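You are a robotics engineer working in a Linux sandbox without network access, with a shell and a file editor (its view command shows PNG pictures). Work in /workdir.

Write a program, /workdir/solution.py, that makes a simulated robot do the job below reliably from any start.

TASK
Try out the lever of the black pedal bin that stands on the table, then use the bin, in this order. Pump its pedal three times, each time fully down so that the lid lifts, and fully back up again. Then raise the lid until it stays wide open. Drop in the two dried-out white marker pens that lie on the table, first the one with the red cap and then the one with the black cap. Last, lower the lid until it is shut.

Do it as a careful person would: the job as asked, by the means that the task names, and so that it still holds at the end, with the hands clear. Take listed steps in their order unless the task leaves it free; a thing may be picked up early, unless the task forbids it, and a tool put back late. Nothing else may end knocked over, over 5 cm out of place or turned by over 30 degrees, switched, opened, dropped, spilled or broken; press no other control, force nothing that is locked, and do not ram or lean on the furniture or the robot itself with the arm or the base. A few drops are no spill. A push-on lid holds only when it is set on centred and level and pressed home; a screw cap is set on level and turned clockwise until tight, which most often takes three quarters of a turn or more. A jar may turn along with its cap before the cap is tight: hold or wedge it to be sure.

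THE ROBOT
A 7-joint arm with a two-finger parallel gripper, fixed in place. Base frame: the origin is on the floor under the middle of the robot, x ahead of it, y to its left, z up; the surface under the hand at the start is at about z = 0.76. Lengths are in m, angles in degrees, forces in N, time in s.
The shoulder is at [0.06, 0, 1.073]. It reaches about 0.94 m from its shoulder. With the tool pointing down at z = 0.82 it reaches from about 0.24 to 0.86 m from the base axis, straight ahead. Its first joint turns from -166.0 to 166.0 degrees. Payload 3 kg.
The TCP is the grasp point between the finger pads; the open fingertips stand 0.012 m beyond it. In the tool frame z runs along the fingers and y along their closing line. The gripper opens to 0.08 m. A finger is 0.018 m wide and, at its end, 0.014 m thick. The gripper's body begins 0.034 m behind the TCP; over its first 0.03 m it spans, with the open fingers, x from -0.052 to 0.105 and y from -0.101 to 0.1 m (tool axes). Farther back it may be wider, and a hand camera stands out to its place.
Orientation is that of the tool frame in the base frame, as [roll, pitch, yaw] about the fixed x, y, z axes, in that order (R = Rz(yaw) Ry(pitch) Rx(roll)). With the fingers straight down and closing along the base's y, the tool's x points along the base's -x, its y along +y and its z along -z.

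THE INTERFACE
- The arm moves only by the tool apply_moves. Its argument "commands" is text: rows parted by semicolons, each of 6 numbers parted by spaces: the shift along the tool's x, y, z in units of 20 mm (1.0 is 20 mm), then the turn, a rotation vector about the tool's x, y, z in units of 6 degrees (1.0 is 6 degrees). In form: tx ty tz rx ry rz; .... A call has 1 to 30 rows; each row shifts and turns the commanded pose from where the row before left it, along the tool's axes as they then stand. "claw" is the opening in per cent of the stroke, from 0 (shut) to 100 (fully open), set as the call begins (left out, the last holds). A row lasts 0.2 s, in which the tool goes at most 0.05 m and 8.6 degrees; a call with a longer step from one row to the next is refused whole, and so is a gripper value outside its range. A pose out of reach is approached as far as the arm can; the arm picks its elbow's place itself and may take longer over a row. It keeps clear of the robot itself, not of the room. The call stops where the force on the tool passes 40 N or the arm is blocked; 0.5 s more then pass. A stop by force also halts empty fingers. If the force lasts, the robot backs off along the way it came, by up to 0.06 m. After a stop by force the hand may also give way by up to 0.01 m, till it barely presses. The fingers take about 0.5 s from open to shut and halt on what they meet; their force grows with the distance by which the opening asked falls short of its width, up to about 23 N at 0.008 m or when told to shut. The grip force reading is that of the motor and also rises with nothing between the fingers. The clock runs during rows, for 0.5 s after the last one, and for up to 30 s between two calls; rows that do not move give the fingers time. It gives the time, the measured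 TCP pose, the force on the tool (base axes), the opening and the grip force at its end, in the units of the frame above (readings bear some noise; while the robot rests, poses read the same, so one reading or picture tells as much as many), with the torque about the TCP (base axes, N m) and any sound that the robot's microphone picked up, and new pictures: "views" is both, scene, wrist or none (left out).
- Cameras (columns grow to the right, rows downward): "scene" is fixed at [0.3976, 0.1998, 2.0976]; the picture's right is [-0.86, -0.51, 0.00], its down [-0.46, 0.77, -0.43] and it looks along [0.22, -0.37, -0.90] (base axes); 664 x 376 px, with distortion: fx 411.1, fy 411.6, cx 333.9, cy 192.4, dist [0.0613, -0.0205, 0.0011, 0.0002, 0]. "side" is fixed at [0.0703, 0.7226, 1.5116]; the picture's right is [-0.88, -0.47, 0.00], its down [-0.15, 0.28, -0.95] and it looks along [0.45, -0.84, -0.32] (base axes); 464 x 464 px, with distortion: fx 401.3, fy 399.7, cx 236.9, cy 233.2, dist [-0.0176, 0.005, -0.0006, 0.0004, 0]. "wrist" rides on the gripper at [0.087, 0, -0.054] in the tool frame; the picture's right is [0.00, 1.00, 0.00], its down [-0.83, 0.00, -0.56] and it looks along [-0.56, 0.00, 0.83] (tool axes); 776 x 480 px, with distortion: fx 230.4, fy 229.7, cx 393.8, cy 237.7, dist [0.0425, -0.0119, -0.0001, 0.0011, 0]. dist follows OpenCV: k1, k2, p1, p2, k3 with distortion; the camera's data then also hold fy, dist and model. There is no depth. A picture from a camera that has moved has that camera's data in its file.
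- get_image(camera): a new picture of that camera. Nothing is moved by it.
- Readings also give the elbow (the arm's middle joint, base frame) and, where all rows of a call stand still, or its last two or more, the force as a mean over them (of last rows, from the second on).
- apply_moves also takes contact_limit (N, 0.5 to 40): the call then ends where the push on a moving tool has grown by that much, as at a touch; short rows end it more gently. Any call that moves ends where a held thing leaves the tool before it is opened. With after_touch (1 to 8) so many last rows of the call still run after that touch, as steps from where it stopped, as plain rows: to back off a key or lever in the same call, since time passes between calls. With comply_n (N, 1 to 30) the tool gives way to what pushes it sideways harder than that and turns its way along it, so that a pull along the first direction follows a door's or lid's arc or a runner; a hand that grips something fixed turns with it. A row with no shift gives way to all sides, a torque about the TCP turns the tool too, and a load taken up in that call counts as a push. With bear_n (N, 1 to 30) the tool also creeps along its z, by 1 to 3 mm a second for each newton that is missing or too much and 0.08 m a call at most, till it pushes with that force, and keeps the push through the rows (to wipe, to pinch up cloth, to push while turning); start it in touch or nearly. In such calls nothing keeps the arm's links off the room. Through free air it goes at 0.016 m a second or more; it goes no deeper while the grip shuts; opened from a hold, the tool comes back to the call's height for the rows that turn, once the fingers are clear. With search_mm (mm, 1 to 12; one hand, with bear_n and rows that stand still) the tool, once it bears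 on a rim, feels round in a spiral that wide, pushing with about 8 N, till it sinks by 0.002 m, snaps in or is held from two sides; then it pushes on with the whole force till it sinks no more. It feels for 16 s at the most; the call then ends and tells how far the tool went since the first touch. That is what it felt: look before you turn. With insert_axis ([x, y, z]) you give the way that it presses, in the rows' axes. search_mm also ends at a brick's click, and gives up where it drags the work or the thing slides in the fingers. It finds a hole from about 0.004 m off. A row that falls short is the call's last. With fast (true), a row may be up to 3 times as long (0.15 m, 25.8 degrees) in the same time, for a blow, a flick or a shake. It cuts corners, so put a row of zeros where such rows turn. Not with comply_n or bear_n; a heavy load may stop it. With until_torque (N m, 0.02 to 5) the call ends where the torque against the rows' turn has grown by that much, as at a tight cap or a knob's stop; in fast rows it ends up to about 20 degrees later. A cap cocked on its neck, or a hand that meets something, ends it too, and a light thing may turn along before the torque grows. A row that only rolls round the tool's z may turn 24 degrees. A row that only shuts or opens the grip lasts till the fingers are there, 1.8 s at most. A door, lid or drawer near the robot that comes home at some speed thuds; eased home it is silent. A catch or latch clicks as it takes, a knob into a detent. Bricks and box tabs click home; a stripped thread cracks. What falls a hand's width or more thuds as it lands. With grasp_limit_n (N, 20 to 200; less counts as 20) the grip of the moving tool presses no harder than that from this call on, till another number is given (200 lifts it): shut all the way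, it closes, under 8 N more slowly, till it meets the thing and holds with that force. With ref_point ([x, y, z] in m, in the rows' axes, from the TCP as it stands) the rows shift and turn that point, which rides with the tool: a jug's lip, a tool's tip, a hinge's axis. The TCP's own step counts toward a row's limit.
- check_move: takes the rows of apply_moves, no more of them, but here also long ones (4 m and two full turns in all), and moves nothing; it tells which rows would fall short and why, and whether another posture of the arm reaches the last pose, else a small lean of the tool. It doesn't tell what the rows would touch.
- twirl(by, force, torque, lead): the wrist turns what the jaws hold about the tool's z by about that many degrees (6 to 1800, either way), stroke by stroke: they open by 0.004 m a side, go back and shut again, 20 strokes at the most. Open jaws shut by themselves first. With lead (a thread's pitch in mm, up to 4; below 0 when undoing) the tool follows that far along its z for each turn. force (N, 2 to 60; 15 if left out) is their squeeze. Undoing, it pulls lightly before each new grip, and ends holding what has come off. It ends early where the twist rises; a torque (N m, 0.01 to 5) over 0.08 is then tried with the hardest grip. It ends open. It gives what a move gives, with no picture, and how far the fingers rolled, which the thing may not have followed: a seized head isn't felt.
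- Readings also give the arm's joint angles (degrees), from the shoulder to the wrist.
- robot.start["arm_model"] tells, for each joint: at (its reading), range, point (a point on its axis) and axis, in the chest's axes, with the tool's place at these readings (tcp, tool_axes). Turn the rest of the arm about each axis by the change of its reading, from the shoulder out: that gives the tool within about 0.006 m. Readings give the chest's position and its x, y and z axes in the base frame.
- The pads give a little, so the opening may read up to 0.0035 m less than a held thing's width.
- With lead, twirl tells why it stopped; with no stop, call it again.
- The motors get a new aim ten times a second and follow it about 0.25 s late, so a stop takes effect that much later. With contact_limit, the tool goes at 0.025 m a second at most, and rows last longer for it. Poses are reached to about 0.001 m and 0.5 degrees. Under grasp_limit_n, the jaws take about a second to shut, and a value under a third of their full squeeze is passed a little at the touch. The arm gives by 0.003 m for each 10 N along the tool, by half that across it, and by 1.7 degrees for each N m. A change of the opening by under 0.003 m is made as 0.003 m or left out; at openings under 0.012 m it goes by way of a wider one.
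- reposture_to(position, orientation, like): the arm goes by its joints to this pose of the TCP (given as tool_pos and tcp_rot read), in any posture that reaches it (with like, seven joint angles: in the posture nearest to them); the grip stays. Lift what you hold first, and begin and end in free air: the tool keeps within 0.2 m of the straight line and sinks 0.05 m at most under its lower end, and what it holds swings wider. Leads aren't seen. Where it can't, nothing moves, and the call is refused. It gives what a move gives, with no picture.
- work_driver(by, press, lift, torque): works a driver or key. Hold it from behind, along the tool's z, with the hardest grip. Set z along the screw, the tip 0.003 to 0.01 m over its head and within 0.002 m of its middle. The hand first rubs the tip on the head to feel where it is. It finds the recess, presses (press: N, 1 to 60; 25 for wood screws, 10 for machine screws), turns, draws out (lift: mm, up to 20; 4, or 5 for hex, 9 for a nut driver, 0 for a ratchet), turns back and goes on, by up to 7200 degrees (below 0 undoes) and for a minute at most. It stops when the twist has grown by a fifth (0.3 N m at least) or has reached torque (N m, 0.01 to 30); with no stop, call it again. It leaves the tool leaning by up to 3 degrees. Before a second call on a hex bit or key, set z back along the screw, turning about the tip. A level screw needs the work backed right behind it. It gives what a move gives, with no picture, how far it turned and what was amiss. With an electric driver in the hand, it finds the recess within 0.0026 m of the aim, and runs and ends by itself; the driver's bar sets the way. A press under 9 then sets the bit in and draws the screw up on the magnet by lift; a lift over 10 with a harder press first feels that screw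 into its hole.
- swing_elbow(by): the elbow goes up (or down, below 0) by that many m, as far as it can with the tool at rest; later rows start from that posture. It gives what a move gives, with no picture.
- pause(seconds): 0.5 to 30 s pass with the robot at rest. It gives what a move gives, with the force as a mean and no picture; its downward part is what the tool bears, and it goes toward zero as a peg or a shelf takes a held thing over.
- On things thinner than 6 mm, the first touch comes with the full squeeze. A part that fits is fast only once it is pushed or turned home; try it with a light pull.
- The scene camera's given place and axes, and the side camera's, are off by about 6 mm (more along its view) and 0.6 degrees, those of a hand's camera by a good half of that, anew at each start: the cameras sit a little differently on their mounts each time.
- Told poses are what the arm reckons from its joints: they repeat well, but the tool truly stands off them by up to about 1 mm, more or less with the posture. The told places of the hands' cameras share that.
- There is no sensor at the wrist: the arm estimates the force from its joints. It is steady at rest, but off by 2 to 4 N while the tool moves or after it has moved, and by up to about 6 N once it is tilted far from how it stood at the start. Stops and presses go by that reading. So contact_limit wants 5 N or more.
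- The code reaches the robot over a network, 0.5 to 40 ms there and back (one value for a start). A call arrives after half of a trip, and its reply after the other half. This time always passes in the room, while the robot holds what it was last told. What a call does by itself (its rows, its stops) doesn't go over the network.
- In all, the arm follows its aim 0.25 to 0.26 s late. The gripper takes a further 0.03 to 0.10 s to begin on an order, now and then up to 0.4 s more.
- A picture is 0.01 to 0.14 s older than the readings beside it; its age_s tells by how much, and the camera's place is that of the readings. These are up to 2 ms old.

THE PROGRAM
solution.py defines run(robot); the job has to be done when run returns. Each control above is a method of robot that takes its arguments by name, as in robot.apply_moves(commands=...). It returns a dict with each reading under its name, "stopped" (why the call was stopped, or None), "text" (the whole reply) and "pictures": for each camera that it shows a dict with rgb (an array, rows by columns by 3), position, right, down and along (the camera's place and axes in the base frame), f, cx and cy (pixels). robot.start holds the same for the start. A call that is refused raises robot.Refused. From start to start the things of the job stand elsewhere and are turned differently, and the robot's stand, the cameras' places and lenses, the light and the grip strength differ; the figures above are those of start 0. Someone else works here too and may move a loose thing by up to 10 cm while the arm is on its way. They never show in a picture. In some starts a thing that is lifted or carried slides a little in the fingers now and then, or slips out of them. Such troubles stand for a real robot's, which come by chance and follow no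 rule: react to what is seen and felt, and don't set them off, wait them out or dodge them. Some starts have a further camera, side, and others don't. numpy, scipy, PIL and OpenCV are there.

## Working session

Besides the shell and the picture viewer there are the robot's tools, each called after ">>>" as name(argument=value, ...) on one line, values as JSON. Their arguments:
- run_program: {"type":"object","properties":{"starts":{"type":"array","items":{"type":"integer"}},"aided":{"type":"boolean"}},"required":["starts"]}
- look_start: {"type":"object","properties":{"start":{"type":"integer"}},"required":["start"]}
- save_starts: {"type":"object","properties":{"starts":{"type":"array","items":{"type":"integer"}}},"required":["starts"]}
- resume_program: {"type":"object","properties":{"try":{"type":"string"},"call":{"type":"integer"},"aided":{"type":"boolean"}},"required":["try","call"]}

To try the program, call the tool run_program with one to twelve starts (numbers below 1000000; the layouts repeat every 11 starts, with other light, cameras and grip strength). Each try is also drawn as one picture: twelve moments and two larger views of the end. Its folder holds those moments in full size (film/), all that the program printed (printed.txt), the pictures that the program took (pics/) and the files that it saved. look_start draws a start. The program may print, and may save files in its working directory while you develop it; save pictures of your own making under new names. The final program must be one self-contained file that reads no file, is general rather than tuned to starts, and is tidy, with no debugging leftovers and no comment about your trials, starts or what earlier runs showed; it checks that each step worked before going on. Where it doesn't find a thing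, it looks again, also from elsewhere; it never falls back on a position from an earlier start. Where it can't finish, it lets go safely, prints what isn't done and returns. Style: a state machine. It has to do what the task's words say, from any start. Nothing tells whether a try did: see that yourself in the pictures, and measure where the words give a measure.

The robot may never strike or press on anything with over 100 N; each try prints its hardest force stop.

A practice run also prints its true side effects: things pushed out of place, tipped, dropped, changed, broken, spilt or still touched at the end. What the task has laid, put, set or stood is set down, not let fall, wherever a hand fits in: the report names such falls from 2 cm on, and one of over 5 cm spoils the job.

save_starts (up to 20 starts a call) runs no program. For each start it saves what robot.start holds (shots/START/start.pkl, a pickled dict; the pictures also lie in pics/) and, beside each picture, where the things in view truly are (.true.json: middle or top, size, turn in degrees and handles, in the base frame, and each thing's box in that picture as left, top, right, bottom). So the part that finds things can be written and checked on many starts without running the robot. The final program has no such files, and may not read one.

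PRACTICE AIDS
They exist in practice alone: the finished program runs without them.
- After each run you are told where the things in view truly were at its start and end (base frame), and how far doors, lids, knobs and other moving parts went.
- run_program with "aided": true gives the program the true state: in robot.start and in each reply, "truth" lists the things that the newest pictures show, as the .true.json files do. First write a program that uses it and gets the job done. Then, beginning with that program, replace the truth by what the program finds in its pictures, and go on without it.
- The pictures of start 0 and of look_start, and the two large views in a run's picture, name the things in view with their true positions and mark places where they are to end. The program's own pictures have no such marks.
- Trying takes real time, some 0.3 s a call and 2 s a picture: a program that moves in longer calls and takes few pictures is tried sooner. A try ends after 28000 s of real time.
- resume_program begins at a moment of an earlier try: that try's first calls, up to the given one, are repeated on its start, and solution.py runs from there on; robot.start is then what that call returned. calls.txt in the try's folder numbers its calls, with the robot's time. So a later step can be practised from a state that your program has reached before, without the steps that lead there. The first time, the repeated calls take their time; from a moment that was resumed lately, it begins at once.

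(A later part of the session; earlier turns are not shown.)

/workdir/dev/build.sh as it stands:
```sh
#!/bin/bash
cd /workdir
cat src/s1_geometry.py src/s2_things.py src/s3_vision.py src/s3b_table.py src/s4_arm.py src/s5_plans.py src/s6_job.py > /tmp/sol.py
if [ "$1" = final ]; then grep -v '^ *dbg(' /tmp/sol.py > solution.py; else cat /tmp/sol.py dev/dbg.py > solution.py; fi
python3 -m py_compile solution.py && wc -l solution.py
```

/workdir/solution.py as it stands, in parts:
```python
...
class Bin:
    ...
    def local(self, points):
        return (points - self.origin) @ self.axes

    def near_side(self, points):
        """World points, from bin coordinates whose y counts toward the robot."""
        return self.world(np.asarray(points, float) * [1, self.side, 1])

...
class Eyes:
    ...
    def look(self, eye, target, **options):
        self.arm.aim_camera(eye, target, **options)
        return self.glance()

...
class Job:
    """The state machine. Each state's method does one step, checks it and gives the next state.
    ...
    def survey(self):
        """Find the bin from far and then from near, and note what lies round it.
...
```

View /workdir/view/a.png

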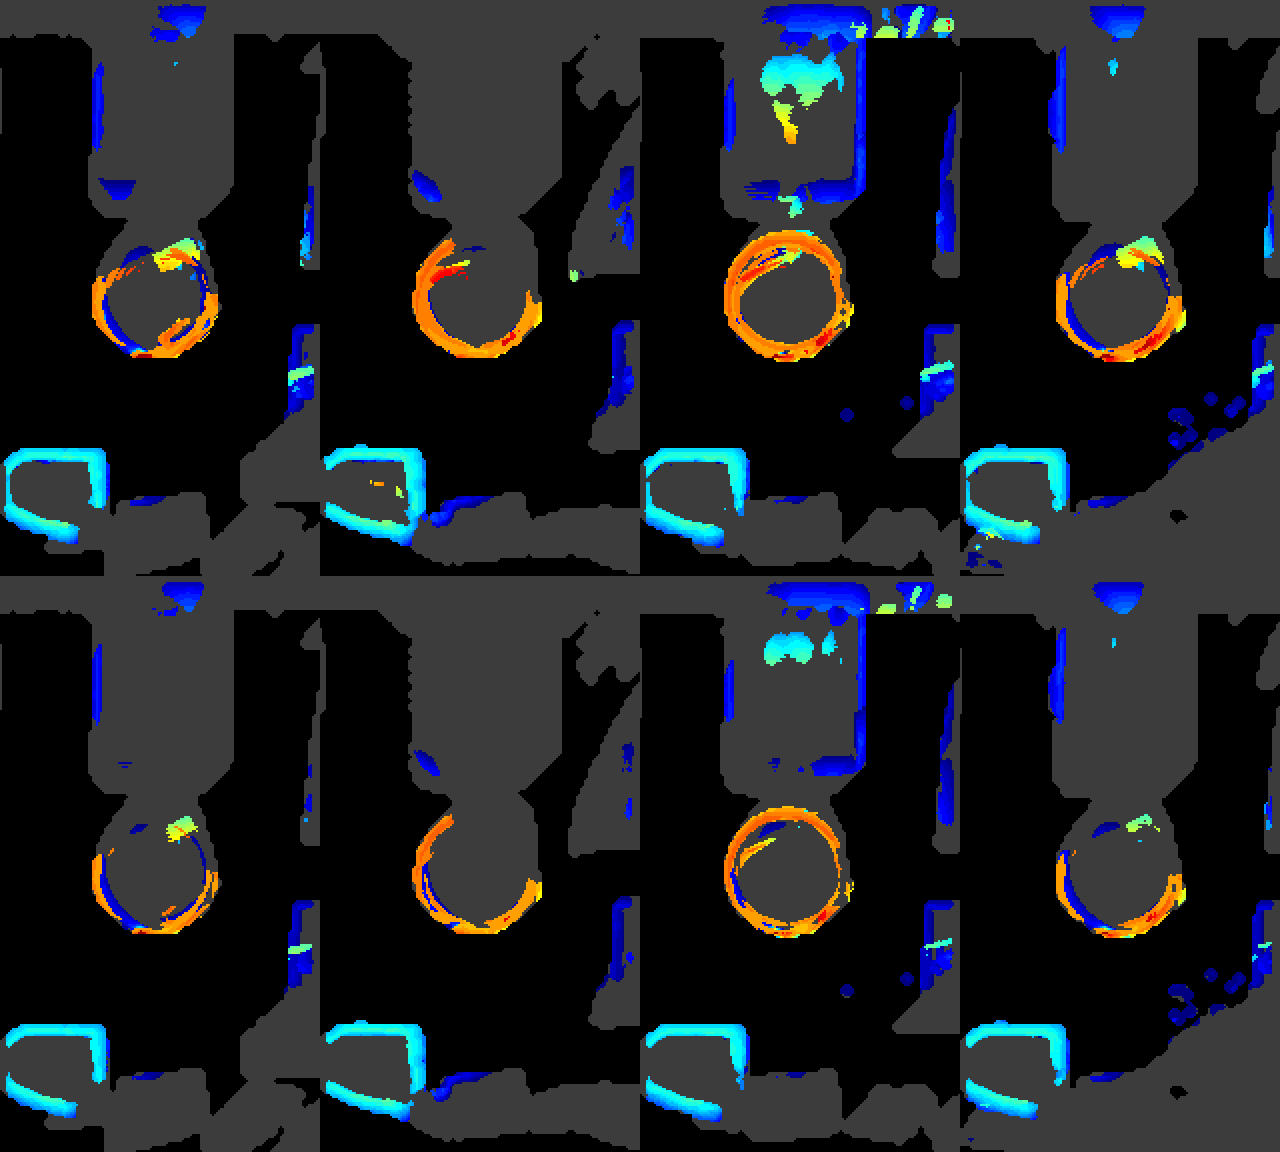

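```bash
cd /workdir; dev/build.sh final; cat > dev/harness_views.py <<'E'


def run(robot):
    import pickle
    job = Job(robot)
    kept = []
    glance = job.eyes.glance

    def keep():
        view = glance()
        kept.append(dict(pic=job.arm.reply["pictures"]["wrist"], clear=view.clear > 0.5))
        return view
    job.eyes.glance = keep
    job.survey()
    bin = job.room.bin
    for eye, target in [((0.27, 0.02, 0.44), (0.25, 0.0, 0.0)), ((0.37, 0.06, 0.4), (0.25, 0.0, 0.0)),
                        ((0.27, 0.15, 0.36), (0.25, 0.0, 0.0)), ((0.37, 0.17, 0.36), (0.25, 0.0, 0.0))]:
        view = job.eyes.look(bin.near_side(eye), bin.near_side(target))
        print(bin.local(view.place).round(3), end=" ")
    start = {k: v for k, v in robot.start.items() if k != "pictures"}
    pickle.dump(dict(views=kept, mount=job.eyes.hand_mount, pose=bin.pose, pens=[(p.colour, p.barrel, p.axis) for p in job.room.pens.values()], start=start), open("data.pkl", "wb"))
E
cat dev/harness_views.py >> solution.py
```

```text
1609 solution.py
```

>>> run_program(starts=[48,37,26,15,45,34,46,35,42,31,47,44])

```text
start 48: the program ran to its end; ended at 44 s after 25 calls; force stops 0; side effects: none; picture: runs/023_start48/film.png
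truly, at the start (base frame, m): pedal middle [0.677, -0.454, 0.799], turned to -0.0 degrees (shut 0.0, open 6.0); pedal bin lid middle [0.572, -0.559, 1.123], turned to -0.0 degrees (shut 0.0, open 94.0); marker pen middle [0.17, -0.557, 0.769], turned -11.0 degrees; pedal bin middle [0.571, -0.56, 0.932], turned 135.0 degrees; marker pen middle [0.187, -0.344, 0.769], turned -100.0 degrees
truly, at the end (base frame, m): pedal middle [0.677, -0.454, 0.799], turned to -0.0 degrees (shut 0.0, open 6.0); pedal bin lid middle [0.572, -0.559, 1.123], turned to -0.0 degrees (shut 0.0, open 94.0); marker pen middle [0.17, -0.557, 0.769], turned -11.0 degrees; pedal bin middle [0.571, -0.56, 0.932], turned 135.0 degrees; marker pen middle [0.187, -0.344, 0.769], turned -100.0 degrees; spare tub middle [0.721, -0.311, 0.819], turned -135.0 degrees; iron heat dial middle [0.887, 0.011, 0.846], turned to 0.0 degrees (shut 0.0, open 270.0); concrete weight middle [0.46, -0.221, 0.786], turned -135.0 degrees; rubber stamp middle [0.615, -0.007, 0.799], turned -125.0 degrees; press stud middle [0.544, -0.431, 0.762], turned -135.0 degrees; kitchen scale middle [0.898, -0.474, 0.769], turned 45.0 degrees; batch card middle [0.523, -0.099, 0.76], turned -140.0 degrees; iron middle [0.877, 0.0, 0.843], turned 45.0 degrees; silicone iron rest middle [0.877, 0.0, 0.763], turned -135.0 degrees; plain creased panel middle [1.054, -0.197, 0.761], its own corners [[1.064, -0.05, 0.761], [0.913, -0.2, 0.76], [1.037, -0.331, 0.76], [1.189, -0.181, 0.762]], 100% lying open
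truly, parts that move: pedal turns from 0 (shut) to 6 (open) degrees: -0 at the start, -0 to -0 on the way, -0 at the end; pedal bin lid turns from 0 (shut) to 94 (open) degrees: -0 at the start, -0 to -0 on the way, -0 at the end; iron heat dial turns from 0 (shut) to 270 (open) degrees: 0 at the start, 0 to 0 on the way, 0 at the end; kitchen scale tare button slides from 0 (shut) to 2 (open) mm: -0 at the start, -0 to -0 on the way, -0 at the end
[0.241 0.114 0.421] [0.326 0.145 0.387] [0.271 0.149 0.357] [0.369 0.166 0.358]

start 37: the program ran to its end; ended at 46 s after 25 calls; force stops 0; side effects: none; picture: runs/023_start37/film.png
truly, at the start (base frame, m): pedal middle [0.677, -0.454, 0.799], turned to -0.0 degrees (shut 0.0, open 6.0); pedal bin lid middle [0.572, -0.559, 1.123], turned to -0.0 degrees (shut 0.0, open 94.0); marker pen middle [0.17, -0.557, 0.769], turned -11.0 degrees; pedal bin middle [0.571, -0.56, 0.932], turned 135.0 degrees; marker pen middle [0.187, -0.344, 0.769], turned -100.0 degrees
truly, at the end (base frame, m): pedal middle [0.677, -0.454, 0.799], turned to -0.0 degrees (shut 0.0, open 6.0); pedal bin lid middle [0.572, -0.559, 1.123], turned to -0.0 degrees (shut 0.0, open 94.0); marker pen middle [0.17, -0.557, 0.769], turned -11.0 degrees; pedal bin middle [0.571, -0.56, 0.932], turned 135.0 degrees; marker pen middle [0.187, -0.344, 0.769], turned -100.0 degrees; spare tub middle [0.721, -0.311, 0.819], turned -135.0 degrees; iron heat dial middle [0.887, 0.011, 0.846], turned to 0.0 degrees (shut 0.0, open 270.0); concrete weight middle [0.46, -0.221, 0.786], turned -135.0 degrees; rubber stamp middle [0.615, -0.007, 0.799], turned -125.0 degrees; press stud middle [0.544, -0.431, 0.762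], turned -135.0 degrees; kitchen scale middle [0.898, -0.474, 0.769], turned 45.0 degrees; batch card middle [0.523, -0.099, 0.76], turned -140.0 degrees; iron middle [0.877, 0.0, 0.843], turned 45.0 degrees; silicone iron rest middle [0.877, 0.0, 0.763], turned -135.0 degrees; plain creased panel middle [1.054, -0.197, 0.761], its own corners [[1.064, -0.05, 0.761], [0.913, -0.2, 0.76], [1.037, -0.33, 0.76], [1.189, -0.18, 0.762]], 100% lying open
truly, parts that move: pedal turns from 0 (shut) to 6 (open) degrees: -0 at the start, -0 to -0 on the way, -0 at the end; pedal bin lid turns from 0 (shut) to 94 (open) degrees: -0 at the start, -0 to -0 on the way, -0 at the end; iron heat dial turns from 0 (shut) to 270 (open) degrees: 0 at the start, 0 to 0 on the way, 0 at the end; kitchen scale tare button slides from 0 (shut) to 2 (open) mm: -0 at the start, -0 to -0 on the way, -0 at the end
[0.239 0.114 0.421] [0.326 0.149 0.387] [0.269 0.15  0.358] [0.369 0.169 0.357]

start 26: the program ran to its end; ended at 46 s after 25 calls; force stops 0; side effects: none; picture: runs/023_start26/film.png
truly, at the start (base frame, m): pedal middle [0.677, -0.454, 0.799], turned to -0.0 degrees (shut 0.0, open 6.0); pedal bin lid middle [0.572, -0.559, 1.123], turned to -0.0 degrees (shut 0.0, open 94.0); marker pen middle [0.17, -0.557, 0.769], turned -11.0 degrees; pedal bin middle [0.571, -0.56, 0.932], turned 135.0 degrees; marker pen middle [0.187, -0.344, 0.769], turned -100.0 degrees
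truly, at the end (base frame, m): pedal middle [0.677, -0.454, 0.799], turned to -0.0 degrees (shut 0.0, open 6.0); pedal bin lid middle [0.572, -0.559, 1.123], turned to -0.0 degrees (shut 0.0, open 94.0); marker pen middle [0.17, -0.557, 0.769], turned -11.0 degrees; pedal bin middle [0.571, -0.56, 0.932], turned 135.0 degrees; marker pen middle [0.187, -0.344, 0.769], turned -100.0 degrees; spare tub middle [0.721, -0.311, 0.819], turned -135.0 degrees; iron heat dial middle [0.887, 0.011, 0.846], turned to 0.0 degrees (shut 0.0, open 270.0); concrete weight middle [0.46, -0.221, 0.786], turned -135.0 degrees; rubber stamp middle [0.615, -0.007, 0.799], turned -125.0 degrees; press stud middle [0.544, -0.431, 0.762], turned -135.0 degrees; kitchen scale middle [0.898, -0.474, 0.769], turned 45.0 degrees; batch card middle [0.523, -0.099, 0.76], turned -140.0 degrees; iron middle [0.877, 0.0, 0.843], turned 45.0 degrees; silicone iron rest middle [0.877, 0.0, 0.763], turned -135.0 degrees; plain creased panel middle [1.054, -0.197, 0.761], its own corners [[1.064, -0.05, 0.761], [0.913, -0.2, 0.76], [1.037, -0.33, 0.76], [1.189, -0.18, 0.762]], 100% lying open
truly, parts that move: pedal turns from 0 (shut) to 6 (open) degrees: -0 at the start, -0 to -0 on the way, -0 at the end; pedal bin lid turns from 0 (shut) to 94 (open) degrees: -0 at the start, -0 to -0 on the way, -0 at the end; iron heat dial turns from 0 (shut) to 270 (open) degrees: 0 at the start, 0 to 0 on the way, 0 at the end; kitchen scale tare button slides from 0 (shut) to 2 (open) mm: -0 at the start, -0 to -0 on the way, -0 at the end
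[0.241 0.117 0.418] [0.33  0.148 0.383] [0.272 0.152 0.354] [0.373 0.168 0.355]

start 15: the program ran to its end; ended at 40 s after 24 calls; force stops 0; side effects: none; picture: runs/023_start15/film.png
truly, at the start (base frame, m): pedal middle [0.677, -0.454, 0.799], turned to -0.0 degrees (shut 0.0, open 6.0); pedal bin lid middle [0.572, -0.559, 1.123], turned to -0.0 degrees (shut 0.0, open 94.0); marker pen middle [0.17, -0.557, 0.769], turned -11.0 degrees; pedal bin middle [0.571, -0.56, 0.932], turned 135.0 degrees; marker pen middle [0.187, -0.344, 0.769], turned -100.0 degrees
truly, at the end (base frame, m): pedal middle [0.677, -0.454, 0.799], turned to -0.0 degrees (shut 0.0, open 6.0); pedal bin lid middle [0.572, -0.559, 1.123], turned to -0.0 degrees (shut 0.0, open 94.0); marker pen middle [0.17, -0.557, 0.769], turned -11.0 degrees; pedal bin middle [0.571, -0.56, 0.932], turned 135.0 degrees; marker pen middle [0.187, -0.344, 0.769], turned -100.0 degrees; spare tub middle [0.721, -0.311, 0.819], turned -135.0 degrees; concrete weight middle [0.46, -0.221, 0.786], turned -135.0 degrees; press stud middle [0.544, -0.431, 0.762], turned -135.0 degrees; batch card middle [0.523, -0.099, 0.76], turned -140.0 degrees; kitchen scale middle [0.898, -0.474, 0.769], turned 45.0 degrees; iron middle [0.877, 0.0, 0.843], turned 45.0 degrees; silicone iron rest middle [0.877, 0.0, 0.763], turned -135.0 degrees; plain creased panel middle [1.054, -0.197, 0.761], its own corners [[1.064, -0.05, 0.761], [0.913, -0.2, 0.76], [1.037, -0.331, 0.76], [1.189, -0.181, 0.762]], 100% lying open
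truly, parts that move: pedal turns from 0 (shut) to 6 (open) degrees: -0 at the start, -0 to -0 on the way, -0 at the end; pedal bin lid turns from 0 (shut) to 94 (open) degrees: -0 at the start, -0 to -0 on the way, -0 at the end; kitchen scale tare button slides from 0 (shut) to 2 (open) mm: -0 at the start, -0 to -0 on the way, -0 at the end; iron heat dial turns from 0 (shut) to 270 (open) degrees: 0 at the start, 0 to 0 on the way, 0 at the end
[0.24  0.117 0.431] [0.328 0.154 0.395] [0.27  0.154 0.367] [0.373 0.174 0.366]

start 45: the program ran to its end; ended at 45 s after 26 calls; force stops 0; side effects: none; picture: runs/023_start45/film.png
truly, at the start (base frame, m): pedal middle [0.8, 0.148, 0.799], turned to -0.0 degrees (shut 0.0, open 6.0); pedal bin lid middle [0.8, -0.001, 1.123], turned to -0.0 degrees (shut 0.0, open 94.0); marker pen middle [0.634, -0.277, 0.769], turned 110.0 degrees; pedal bin middle [0.8, -0.002, 0.932], turned 180.0 degrees; marker pen middle [0.399, -0.074, 0.769], turned -145.0 degrees
truly, at the end (base frame, m): pedal middle [0.8, 0.148, 0.799], turned to -0.0 degrees (shut 0.0, open 6.0); pedal bin lid middle [0.8, -0.001, 1.123], turned to -0.0 degrees (shut 0.0, open 94.0); marker pen middle [0.634, -0.277, 0.769], turned 110.0 degrees; pedal bin middle [0.8, -0.002, 0.932], turned 180.0 degrees; marker pen middle [0.399, -0.074, 0.769], turned -145.0 degrees; spare tub middle [0.73, 0.29, 0.819], turned -90.0 degrees; concrete weight middle [0.482, 0.159, 0.786], turned -90.0 degrees; iron heat dial middle [0.62, 0.635, 0.846], turned to 0.0 degrees (shut 0.0, open 270.0); rubber stamp middle [0.44, 0.43, 0.799], turned -80.0 degrees; press stud middle [0.689, 0.07, 0.762], turned -90.0 degrees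; kitchen scale middle [0.97, 0.3, 0.769], turned 90.0 degrees; batch card middle [0.44, 0.3, 0.76], turned -95.0 degrees; iron middle [0.62, 0.62, 0.843], turned 90.0 degrees; silicone iron rest middle [0.62, 0.62, 0.763], turned -90.0 degrees; plain creased panel middle [0.885, 0.605, 0.761], its own corners [[0.788, 0.717, 0.761], [0.787, 0.504, 0.76], [0.967, 0.499, 0.76], [0.968, 0.713, 0.762]], 100% lying open
truly, parts that move: pedal turns from 0 (shut) to 6 (open) degrees: -0 at the start, -0 to -0 on the way, -0 at the end; pedal bin lid turns from 0 (shut) to 94 (open) degrees: -0 at the start, -0 to -0 on the way, -0 at the end; iron heat dial turns from 0 (shut) to 270 (open) degrees: 0 at the start, 0 to 0 on the way, 0 at the end; kitchen scale tare button slides from 0 (shut) to 2 (open) mm: -0 at the start, -0 to -0 on the way, -0 at the end
[0.235 0.112 0.424] [0.323 0.15  0.388] [0.269 0.151 0.36 ] [0.371 0.172 0.359]

start 34: the program ran to its end; ended at 44 s after 27 calls; force stops 0; side effects: none; picture: runs/023_start34/film.png
truly, at the start (base frame, m): pedal middle [0.8, 0.148, 0.799], turned to -0.0 degrees (shut 0.0, open 6.0); pedal bin lid middle [0.8, -0.001, 1.123], turned to -0.0 degrees (shut 0.0, open 94.0); marker pen middle [0.634, -0.277, 0.769], turned 110.0 degrees; pedal bin middle [0.8, -0.002, 0.932], turned 180.0 degrees; marker pen middle [0.399, -0.074, 0.769], turned -145.0 degrees
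truly, at the end (base frame, m): pedal middle [0.8, 0.148, 0.799], turned to -0.0 degrees (shut 0.0, open 6.0); pedal bin lid middle [0.8, -0.001, 1.123], turned to -0.0 degrees (shut 0.0, open 94.0); marker pen middle [0.634, -0.277, 0.769], turned 110.0 degrees; pedal bin middle [0.8, -0.002, 0.932], turned 180.0 degrees; marker pen middle [0.399, -0.074, 0.769], turned -145.0 degrees; spare tub middle [0.73, 0.29, 0.819], turned -90.0 degrees; concrete weight middle [0.482, 0.159, 0.786], turned -90.0 degrees; iron heat dial middle [0.62, 0.635, 0.846], turned to 0.0 degrees (shut 0.0, open 270.0); rubber stamp middle [0.44, 0.43, 0.799], turned -80.0 degrees; press stud middle [0.689, 0.07, 0.762], turned -90.0 degrees; kitchen scale middle [0.97, 0.3, 0.769], turned 90.0 degrees; batch card middle [0.44, 0.3, 0.76], turned -95.0 degrees; iron middle [0.62, 0.62, 0.843], turned 90.0 degrees; silicone iron rest middle [0.62, 0.62, 0.763], turned -90.0 degrees; plain creased panel middle [0.885, 0.605, 0.761], its own corners [[0.788, 0.717, 0.761], [0.787, 0.504, 0.76], [0.967, 0.499, 0.76], [0.968, 0.713, 0.762]], 100% lying open
truly, parts that move: pedal turns from 0 (shut) to 6 (open) degrees: -0 at the start, -0 to -0 on the way, -0 at the end; pedal bin lid turns from 0 (shut) to 94 (open) degrees: -0 at the start, -0 to -0 on the way, -0 at the end; iron heat dial turns from 0 (shut) to 270 (open) degrees: 0 at the start, 0 to 0 on the way, 0 at the end; kitchen scale tare button slides from 0 (shut) to 2 (open) mm: -0 at the start, -0 to -0 on the way, -0 at the end
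[0.235 0.115 0.425] [0.321 0.148 0.39 ] [0.269 0.152 0.361] [0.37  0.173 0.36 ]

start 46: the program ran to its end; ended at 39 s after 24 calls; force stops 0; side effects: none; picture: runs/023_start46/film.png
truly, at the start (base frame, m): pedal middle [0.668, -0.464, 0.799], turned to -0.0 degrees (shut 0.0, open 6.0); pedal bin lid middle [0.562, -0.569, 1.123], turned to -0.0 degrees (shut 0.0, open 94.0); marker pen middle [0.18, -0.532, 0.769], turned 165.0 degrees; pedal bin middle [0.562, -0.57, 0.932], turned 135.0 degrees; marker pen middle [0.269, -0.328, 0.769], turned 90.0 degrees
truly, at the end (base frame, m): pedal middle [0.668, -0.464, 0.799], turned to -0.0 degrees (shut 0.0, open 6.0); pedal bin lid middle [0.562, -0.569, 1.123], turned to -0.0 degrees (shut 0.0, open 94.0); marker pen middle [0.18, -0.532, 0.769], turned 165.0 degrees; pedal bin middle [0.562, -0.57, 0.932], turned 135.0 degrees; marker pen middle [0.269, -0.328, 0.769], turned 90.0 degrees; spare tub middle [0.721, -0.311, 0.819], turned -135.0 degrees; rubber stamp middle [0.615, -0.007, 0.799], turned -125.0 degrees; iron middle [0.877, 0.0, 0.843], turned 45.0 degrees; silicone iron rest middle [0.877, 0.0, 0.763], turned -135.0 degrees; batch card middle [0.523, -0.099, 0.76], turned -140.0 degrees; concrete weight middle [0.45, -0.232, 0.786], turned -135.0 degrees; kitchen scale middle [0.898, -0.474, 0.769], turned 45.0 degrees; plain creased panel middle [1.054, -0.197, 0.761], its own corners [[1.064, -0.05, 0.761], [0.913, -0.2, 0.76], [1.037, -0.33, 0.76], [1.189, -0.18, 0.762]], 100% lying open; press stud middle [0.534, -0.44, 0.762], turned -135.0 degrees; ink pad middle [0.686, 0.092, 0.766], turned -135.0 degrees
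truly, parts that move: pedal turns from 0 (shut) to 6 (open) degrees: -0 at the start, -0 to -0 on the way, -0 at the end; pedal bin lid turns from 0 (shut) to 94 (open) degrees: -0 at the start, -0 to -0 on the way, -0 at the end; iron heat dial turns from 0 (shut) to 270 (open) degrees: 0 at the start, 0 to 0 on the way, 0 at the end; kitchen scale tare button slides from 0 (shut) to 2 (open) mm: -0 at the start, -0 to -0 on the way, -0 at the end
[0.241 0.111 0.419] [0.327 0.146 0.384] [0.27  0.145 0.356] [0.368 0.165 0.356]

start 35: the program ran to its end; ended at 43 s after 26 calls; force stops 0; side effects: none; picture: runs/023_start35/film.png
truly, at the start (base frame, m): pedal middle [0.668, -0.464, 0.799], turned to -0.0 degrees (shut 0.0, open 6.0); pedal bin lid middle [0.562, -0.569, 1.123], turned to -0.0 degrees (shut 0.0, open 94.0); marker pen middle [0.18, -0.532, 0.769], turned 165.0 degrees; pedal bin middle [0.561, -0.57, 0.932], turned 135.0 degrees; marker pen middle [0.269, -0.328, 0.769], turned 90.0 degrees
truly, at the end (base frame, m): pedal middle [0.668, -0.464, 0.799], turned to -0.0 degrees (shut 0.0, open 6.0); pedal bin lid middle [0.562, -0.569, 1.123], turned to -0.0 degrees (shut 0.0, open 94.0); marker pen middle [0.18, -0.532, 0.769], turned 165.0 degrees; pedal bin middle [0.561, -0.57, 0.932], turned 135.0 degrees; marker pen middle [0.269, -0.328, 0.769], turned 90.0 degrees; spare tub middle [0.721, -0.311, 0.819], turned -135.0 degrees; rubber stamp middle [0.615, -0.007, 0.799], turned -125.0 degrees; silicone iron rest middle [0.877, 0.0, 0.763], turned -135.0 degrees; batch card middle [0.523, -0.099, 0.76], turned -140.0 degrees; concrete weight middle [0.45, -0.232, 0.786], turned -135.0 degrees;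 kitchen scale middle [0.898, -0.474, 0.769], turned 45.0 degrees; plain creased panel middle [1.054, -0.197, 0.761], its own corners [[1.064, -0.05, 0.761], [0.913, -0.2, 0.76], [1.037, -0.331, 0.76], [1.189, -0.181, 0.762]], 100% lying open; press stud middle [0.534, -0.441, 0.762], turned -135.0 degrees; ink pad middle [0.686, 0.092, 0.766], turned -135.0 degrees
truly, parts that move: pedal turns from 0 (shut) to 6 (open) degrees: -0 at the start, -0 to -0 on the way, -0 at the end; pedal bin lid turns from 0 (shut) to 94 (open) degrees: -0 at the start, -0 to -0 on the way, -0 at the end; kitchen scale tare button slides from 0 (shut) to 2 (open) mm: -0 at the start, -0 to -0 on the way, -0 at the end; iron heat dial turns from 0 (shut) to 270 (open) degrees: 0 at the start, 0 to 0 on the way, 0 at the end
[0.244 0.111 0.425] [0.331 0.147 0.39 ] [0.271 0.146 0.362] [0.373 0.167 0.361]

start 42: the program ran to its end; ended at 44 s after 27 calls; force stops 0; side effects: none; picture: runs/023_start42/film.png
truly, at the start (base frame, m): pedal middle [0.8, 0.143, 0.799], turned to -0.0 degrees (shut 0.0, open 6.0); pedal bin lid middle [0.8, -0.006, 1.123], turned to -0.0 degrees (shut 0.0, open 94.0); marker pen middle [0.615, -0.247, 0.769], turned 107.0 degrees; pedal bin middle [0.8, -0.007, 0.932], turned -180.0 degrees; marker pen middle [0.383, -0.089, 0.769], turned -55.0 degrees
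truly, at the end (base frame, m): pedal middle [0.8, 0.143, 0.799], turned to -0.0 degrees (shut 0.0, open 6.0); pedal bin lid middle [0.8, -0.006, 1.123], turned to -0.0 degrees (shut 0.0, open 94.0); marker pen middle [0.615, -0.247, 0.769], turned 107.0 degrees; pedal bin middle [0.8, -0.007, 0.932], turned -180.0 degrees; marker pen middle [0.383, -0.089, 0.769], turned -55.0 degrees; spare tub middle [0.73, 0.29, 0.819], turned -90.0 degrees; concrete weight middle [0.482, 0.154, 0.786], turned -90.0 degrees; iron heat dial middle [0.62, 0.635, 0.846], turned to 0.0 degrees (shut 0.0, open 270.0); rubber stamp middle [0.44, 0.43, 0.799], turned -80.0 degrees; press stud middle [0.689, 0.066, 0.762], turned -90.0 degrees; batch card middle [0.44, 0.3, 0.76], turned -95.0 degrees; kitchen scale middle [0.97, 0.3, 0.769], turned 90.0 degrees; iron middle [0.62, 0.62, 0.843], turned 90.0 degrees; silicone iron rest middle [0.62, 0.62, 0.763], turned -90.0 degrees
truly, parts that move: pedal turns from 0 (shut) to 6 (open) degrees: -0 at the start, -0 to -0 on the way, -0 at the end; pedal bin lid turns from 0 (shut) to 94 (open) degrees: -0 at the start, -0 to -0 on the way, -0 at the end; iron heat dial turns from 0 (shut) to 270 (open) degrees: 0 at the start, 0 to 0 on the way, 0 at the end; kitchen scale tare button slides from 0 (shut) to 2 (open) mm: -0 at the start, -0 to -0 on the way, -0 at the end
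[0.237 0.114 0.418] [0.322 0.149 0.383] [0.27  0.15  0.355] [0.37  0.167 0.355]

start 31: the program ran to its end; ended at 41 s after 23 calls; force stops 0; side effects: none; picture: runs/023_start31/film.png
truly, at the start (base frame, m): pedal middle [0.8, 0.143, 0.799], turned to -0.0 degrees (shut 0.0, open 6.0); pedal bin lid middle [0.8, -0.006, 1.123], turned to -0.0 degrees (shut 0.0, open 94.0); marker pen middle [0.615, -0.247, 0.769], turned 107.0 degrees; pedal bin middle [0.8, -0.007, 0.932], turned 180.0 degrees; marker pen middle [0.383, -0.089, 0.769], turned -56.0 degrees
truly, at the end (base frame, m): pedal middle [0.8, 0.143, 0.799], turned to -0.0 degrees (shut 0.0, open 6.0); pedal bin lid middle [0.8, -0.006, 1.123], turned to -0.0 degrees (shut 0.0, open 94.0); marker pen middle [0.615, -0.247, 0.769], turned 107.0 degrees; pedal bin middle [0.8, -0.007, 0.932], turned 180.0 degrees; marker pen middle [0.383, -0.089, 0.769], turned -56.0 degrees; spare tub middle [0.73, 0.29, 0.819], turned -90.0 degrees; concrete weight middle [0.482, 0.154, 0.786], turned -90.0 degrees; rubber stamp middle [0.44, 0.43, 0.799], turned -80.0 degrees; press stud middle [0.689, 0.066, 0.762], turned -90.0 degrees; kitchen scale middle [0.97, 0.3, 0.769], turned 90.0 degrees; batch card middle [0.44, 0.3, 0.76], turned -95.0 degrees; iron middle [0.62, 0.62, 0.843], turned 90.0 degrees; silicone iron rest middle [0.62, 0.62, 0.763], turned -90.0 degrees
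truly, parts that move: pedal turns from 0 (shut) to 6 (open) degrees: -0 at the start, -0 to -0 on the way, -0 at the end; pedal bin lid turns from 0 (shut) to 94 (open) degrees: -0 at the start, -0 to -0 on the way, -0 at the end; kitchen scale tare button slides from 0 (shut) to 2 (open) mm: -0 at the start, -0 to -0 on the way, -0 at the end
[0.239 0.113 0.426] [0.326 0.148 0.391] [0.273 0.15  0.363] [0.37  0.169 0.363]

start 47: the program ran to its end; ended at 39 s after 24 calls; force stops 0; side effects: none; picture: runs/023_start47/film.png
truly, at the start (base frame, m): pedal middle [0.668, -0.455, 0.799], turned to -0.0 degrees (shut 0.0, open 6.0); pedal bin lid middle [0.562, -0.561, 1.123], turned to -0.0 degrees (shut 0.0, open 94.0); marker pen middle [0.332, -0.368, 0.769], turned -67.0 degrees; pedal bin middle [0.561, -0.561, 0.932], turned 135.0 degrees; marker pen middle [0.364, -0.291, 0.769], turned 135.0 degrees
truly, at the end (base frame, m): pedal middle [0.668, -0.455, 0.799], turned to -0.0 degrees (shut 0.0, open 6.0); pedal bin lid middle [0.562, -0.561, 1.123], turned to -0.0 degrees (shut 0.0, open 94.0); marker pen middle [0.332, -0.368, 0.769], turned -67.0 degrees; pedal bin middle [0.561, -0.561, 0.932], turned 135.0 degrees; marker pen middle [0.364, -0.291, 0.769], turned 135.0 degrees; spare tub middle [0.792, -0.311, 0.819], turned -135.0 degrees; batch card middle [0.594, -0.099, 0.76], turned -140.0 degrees; rubber stamp middle [0.686, -0.007, 0.799], turned -125.0 degrees; concrete weight middle [0.45, -0.222, 0.786], turned -135.0 degrees; press stud middle [0.534, -0.432, 0.762], turned -135.0 degrees; kitchen scale middle [0.969, -0.474, 0.769], turned 45.0 degrees; iron middle [0.948, 0.0, 0.843], turned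 45.0 degrees; silicone iron rest middle [0.948, 0.0, 0.763], turned -135.0 degrees
truly, parts that move: pedal turns from 0 (shut) to 6 (open) degrees: -0 at the start, -0 to -0 on the way, -0 at the end; pedal bin lid turns from 0 (shut) to 94 (open) degrees: -0 at the start, -0 to -0 on the way, -0 at the end
[0.243 0.118 0.425] [0.329 0.154 0.389] [0.273 0.153 0.36 ] [0.374 0.171 0.361]

start 44: the program ran to its end; ended at 46 s after 27 calls; force stops 0; side effects: none; picture: runs/023_start44/film.png
truly, at the start (base frame, m): pedal middle [0.754, 0.1, 0.799], turned to -0.0 degrees (shut 0.0, open 6.0); pedal bin lid middle [0.754, -0.049, 1.123], turned to -0.0 degrees (shut 0.0, open 94.0); marker pen middle [0.588, -0.134, 0.769], turned -104.0 degrees; pedal bin middle [0.754, -0.05, 0.932], turned -180.0 degrees; marker pen middle [0.411, -0.084, 0.769], turned -135.0 degrees
truly, at the end (base frame, m): pedal middle [0.754, 0.1, 0.799], turned to -0.0 degrees (shut 0.0, open 6.0); pedal bin lid middle [0.754, -0.049, 1.123], turned to -0.0 degrees (shut 0.0, open 94.0); marker pen middle [0.588, -0.134, 0.769], turned -104.0 degrees; pedal bin middle [0.754, -0.05, 0.932], turned -180.0 degrees; marker pen middle [0.411, -0.084, 0.769], turned -135.0 degrees; spare tub middle [0.73, 0.29, 0.819], turned -90.0 degrees; rubber stamp middle [0.44, 0.43, 0.799], turned -80.0 degrees; batch card middle [0.44, 0.3, 0.76], turned -95.0 degrees; concrete weight middle [0.436, 0.111, 0.786], turned -90.0 degrees; press stud middle [0.643, 0.022, 0.762], turned -90.0 degrees; iron middle [0.62, 0.62, 0.843], turned 90.0 degrees; kitchen scale middle [0.97, 0.3, 0.769], turned 90.0 degrees; silicone iron rest middle [0.62, 0.62, 0.763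], turned -90.0 degrees; ink pad middle [0.42, 0.55, 0.766], turned -90.0 degrees
truly, parts that move: pedal turns from 0 (shut) to 6 (open) degrees: -0 at the start, -0 to -0 on the way, -0 at the end; pedal bin lid turns from 0 (shut) to 94 (open) degrees: -0 at the start, -0 to -0 on the way, -0 at the end; iron heat dial turns from 0 (shut) to 270 (open) degrees: 0 at the start, 0 to 0 on the way, 0 at the end
[0.255 0.07  0.423] [0.349 0.103 0.386] [0.271 0.151 0.352] [0.37  0.17  0.351]
```

```bash
cd /workdir; ls; ls dev; wc -l src/*; cat dev/build.sh; cat dev/ed.py
```

```text
__pycache__
dev
pics
runs
shots
solution.py
src
start0
view
base.py
build.sh
calib.py
clut.pkl
dbg.py
ds.py
e1.py
e2.py
e3.py
e4.py
ed.py
ex1.py
ex2.py
ex3.py
ex4.py
ex5.py
ex6.py
final_v1.py
geo.py
harness_states.py
harness_views.py
harness_wall.py
kin.py
lib.py
mont.py
mounts.pkl
opt1.py
opt2.py
rv.py
sum.py
t1.py
t10.py
t11.py
t12.py
t13.py
t14.py
t15.py
t16.py
t17.py
t18.py
t19.py
t2.py
t20.py
t21.py
t22.py
t23.py
t24.py
t25.py
t26.py
t27.py
t28.py
t29.py
t3.py
t30.py
t31.py
t4.py
t5.py
t6.py
t7.py
t8.py
t9.py
   77 src/s1_geometry.py
  106 src/s2_things.py
  231 src/s3_vision.py
  181 src/s3b_table.py
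  356 src/s4_arm.py
  257 src/s5_plans.py
  420 src/s6_job.py
 1628 total
#!/bin/bash
cd /workdir
cat src/s1_geometry.py src/s2_things.py src/s3_vision.py src/s3b_table.py src/s4_arm.py src/s5_plans.py src/s6_job.py > /tmp/sol.py
if [ "$1" = final ]; then grep -v '^ *dbg(' /tmp/sol.py > solution.py; else cat /tmp/sol.py dev/dbg.py > solution.py; fi
python3 -m py_compile solution.py && wc -l solution.py
def sub(f,a,b):
    f='/workdir/src/'+{'1':'s1_geometry','2':'s2_things','3':'s3_vision','3b':'s3b_table','4':'s4_arm','5':'s5_plans','6':'s6_job'}[str(f)]+'.py'
    s=open(f).read(); assert s.count(a)==1,(f,a,s.count(a)); open(f,'w').write(s.replace(a,b))
def between(f,a,z,b):
    f='/workdir/src/'+{'1':'s1_geometry','2':'s2_things','3':'s3_vision','3b':'s3b_table','4':'s4_arm','5':'s5_plans','6':'s6_job'}[str(f)]+'.py'
    s=open(f).read(); assert s.count(a)==1,(f,a,s.count(a)); i=s.index(a); j=s.index(z,i) if z else len(s); open(f,'w').write(s[:i]+b+s[j:])
```

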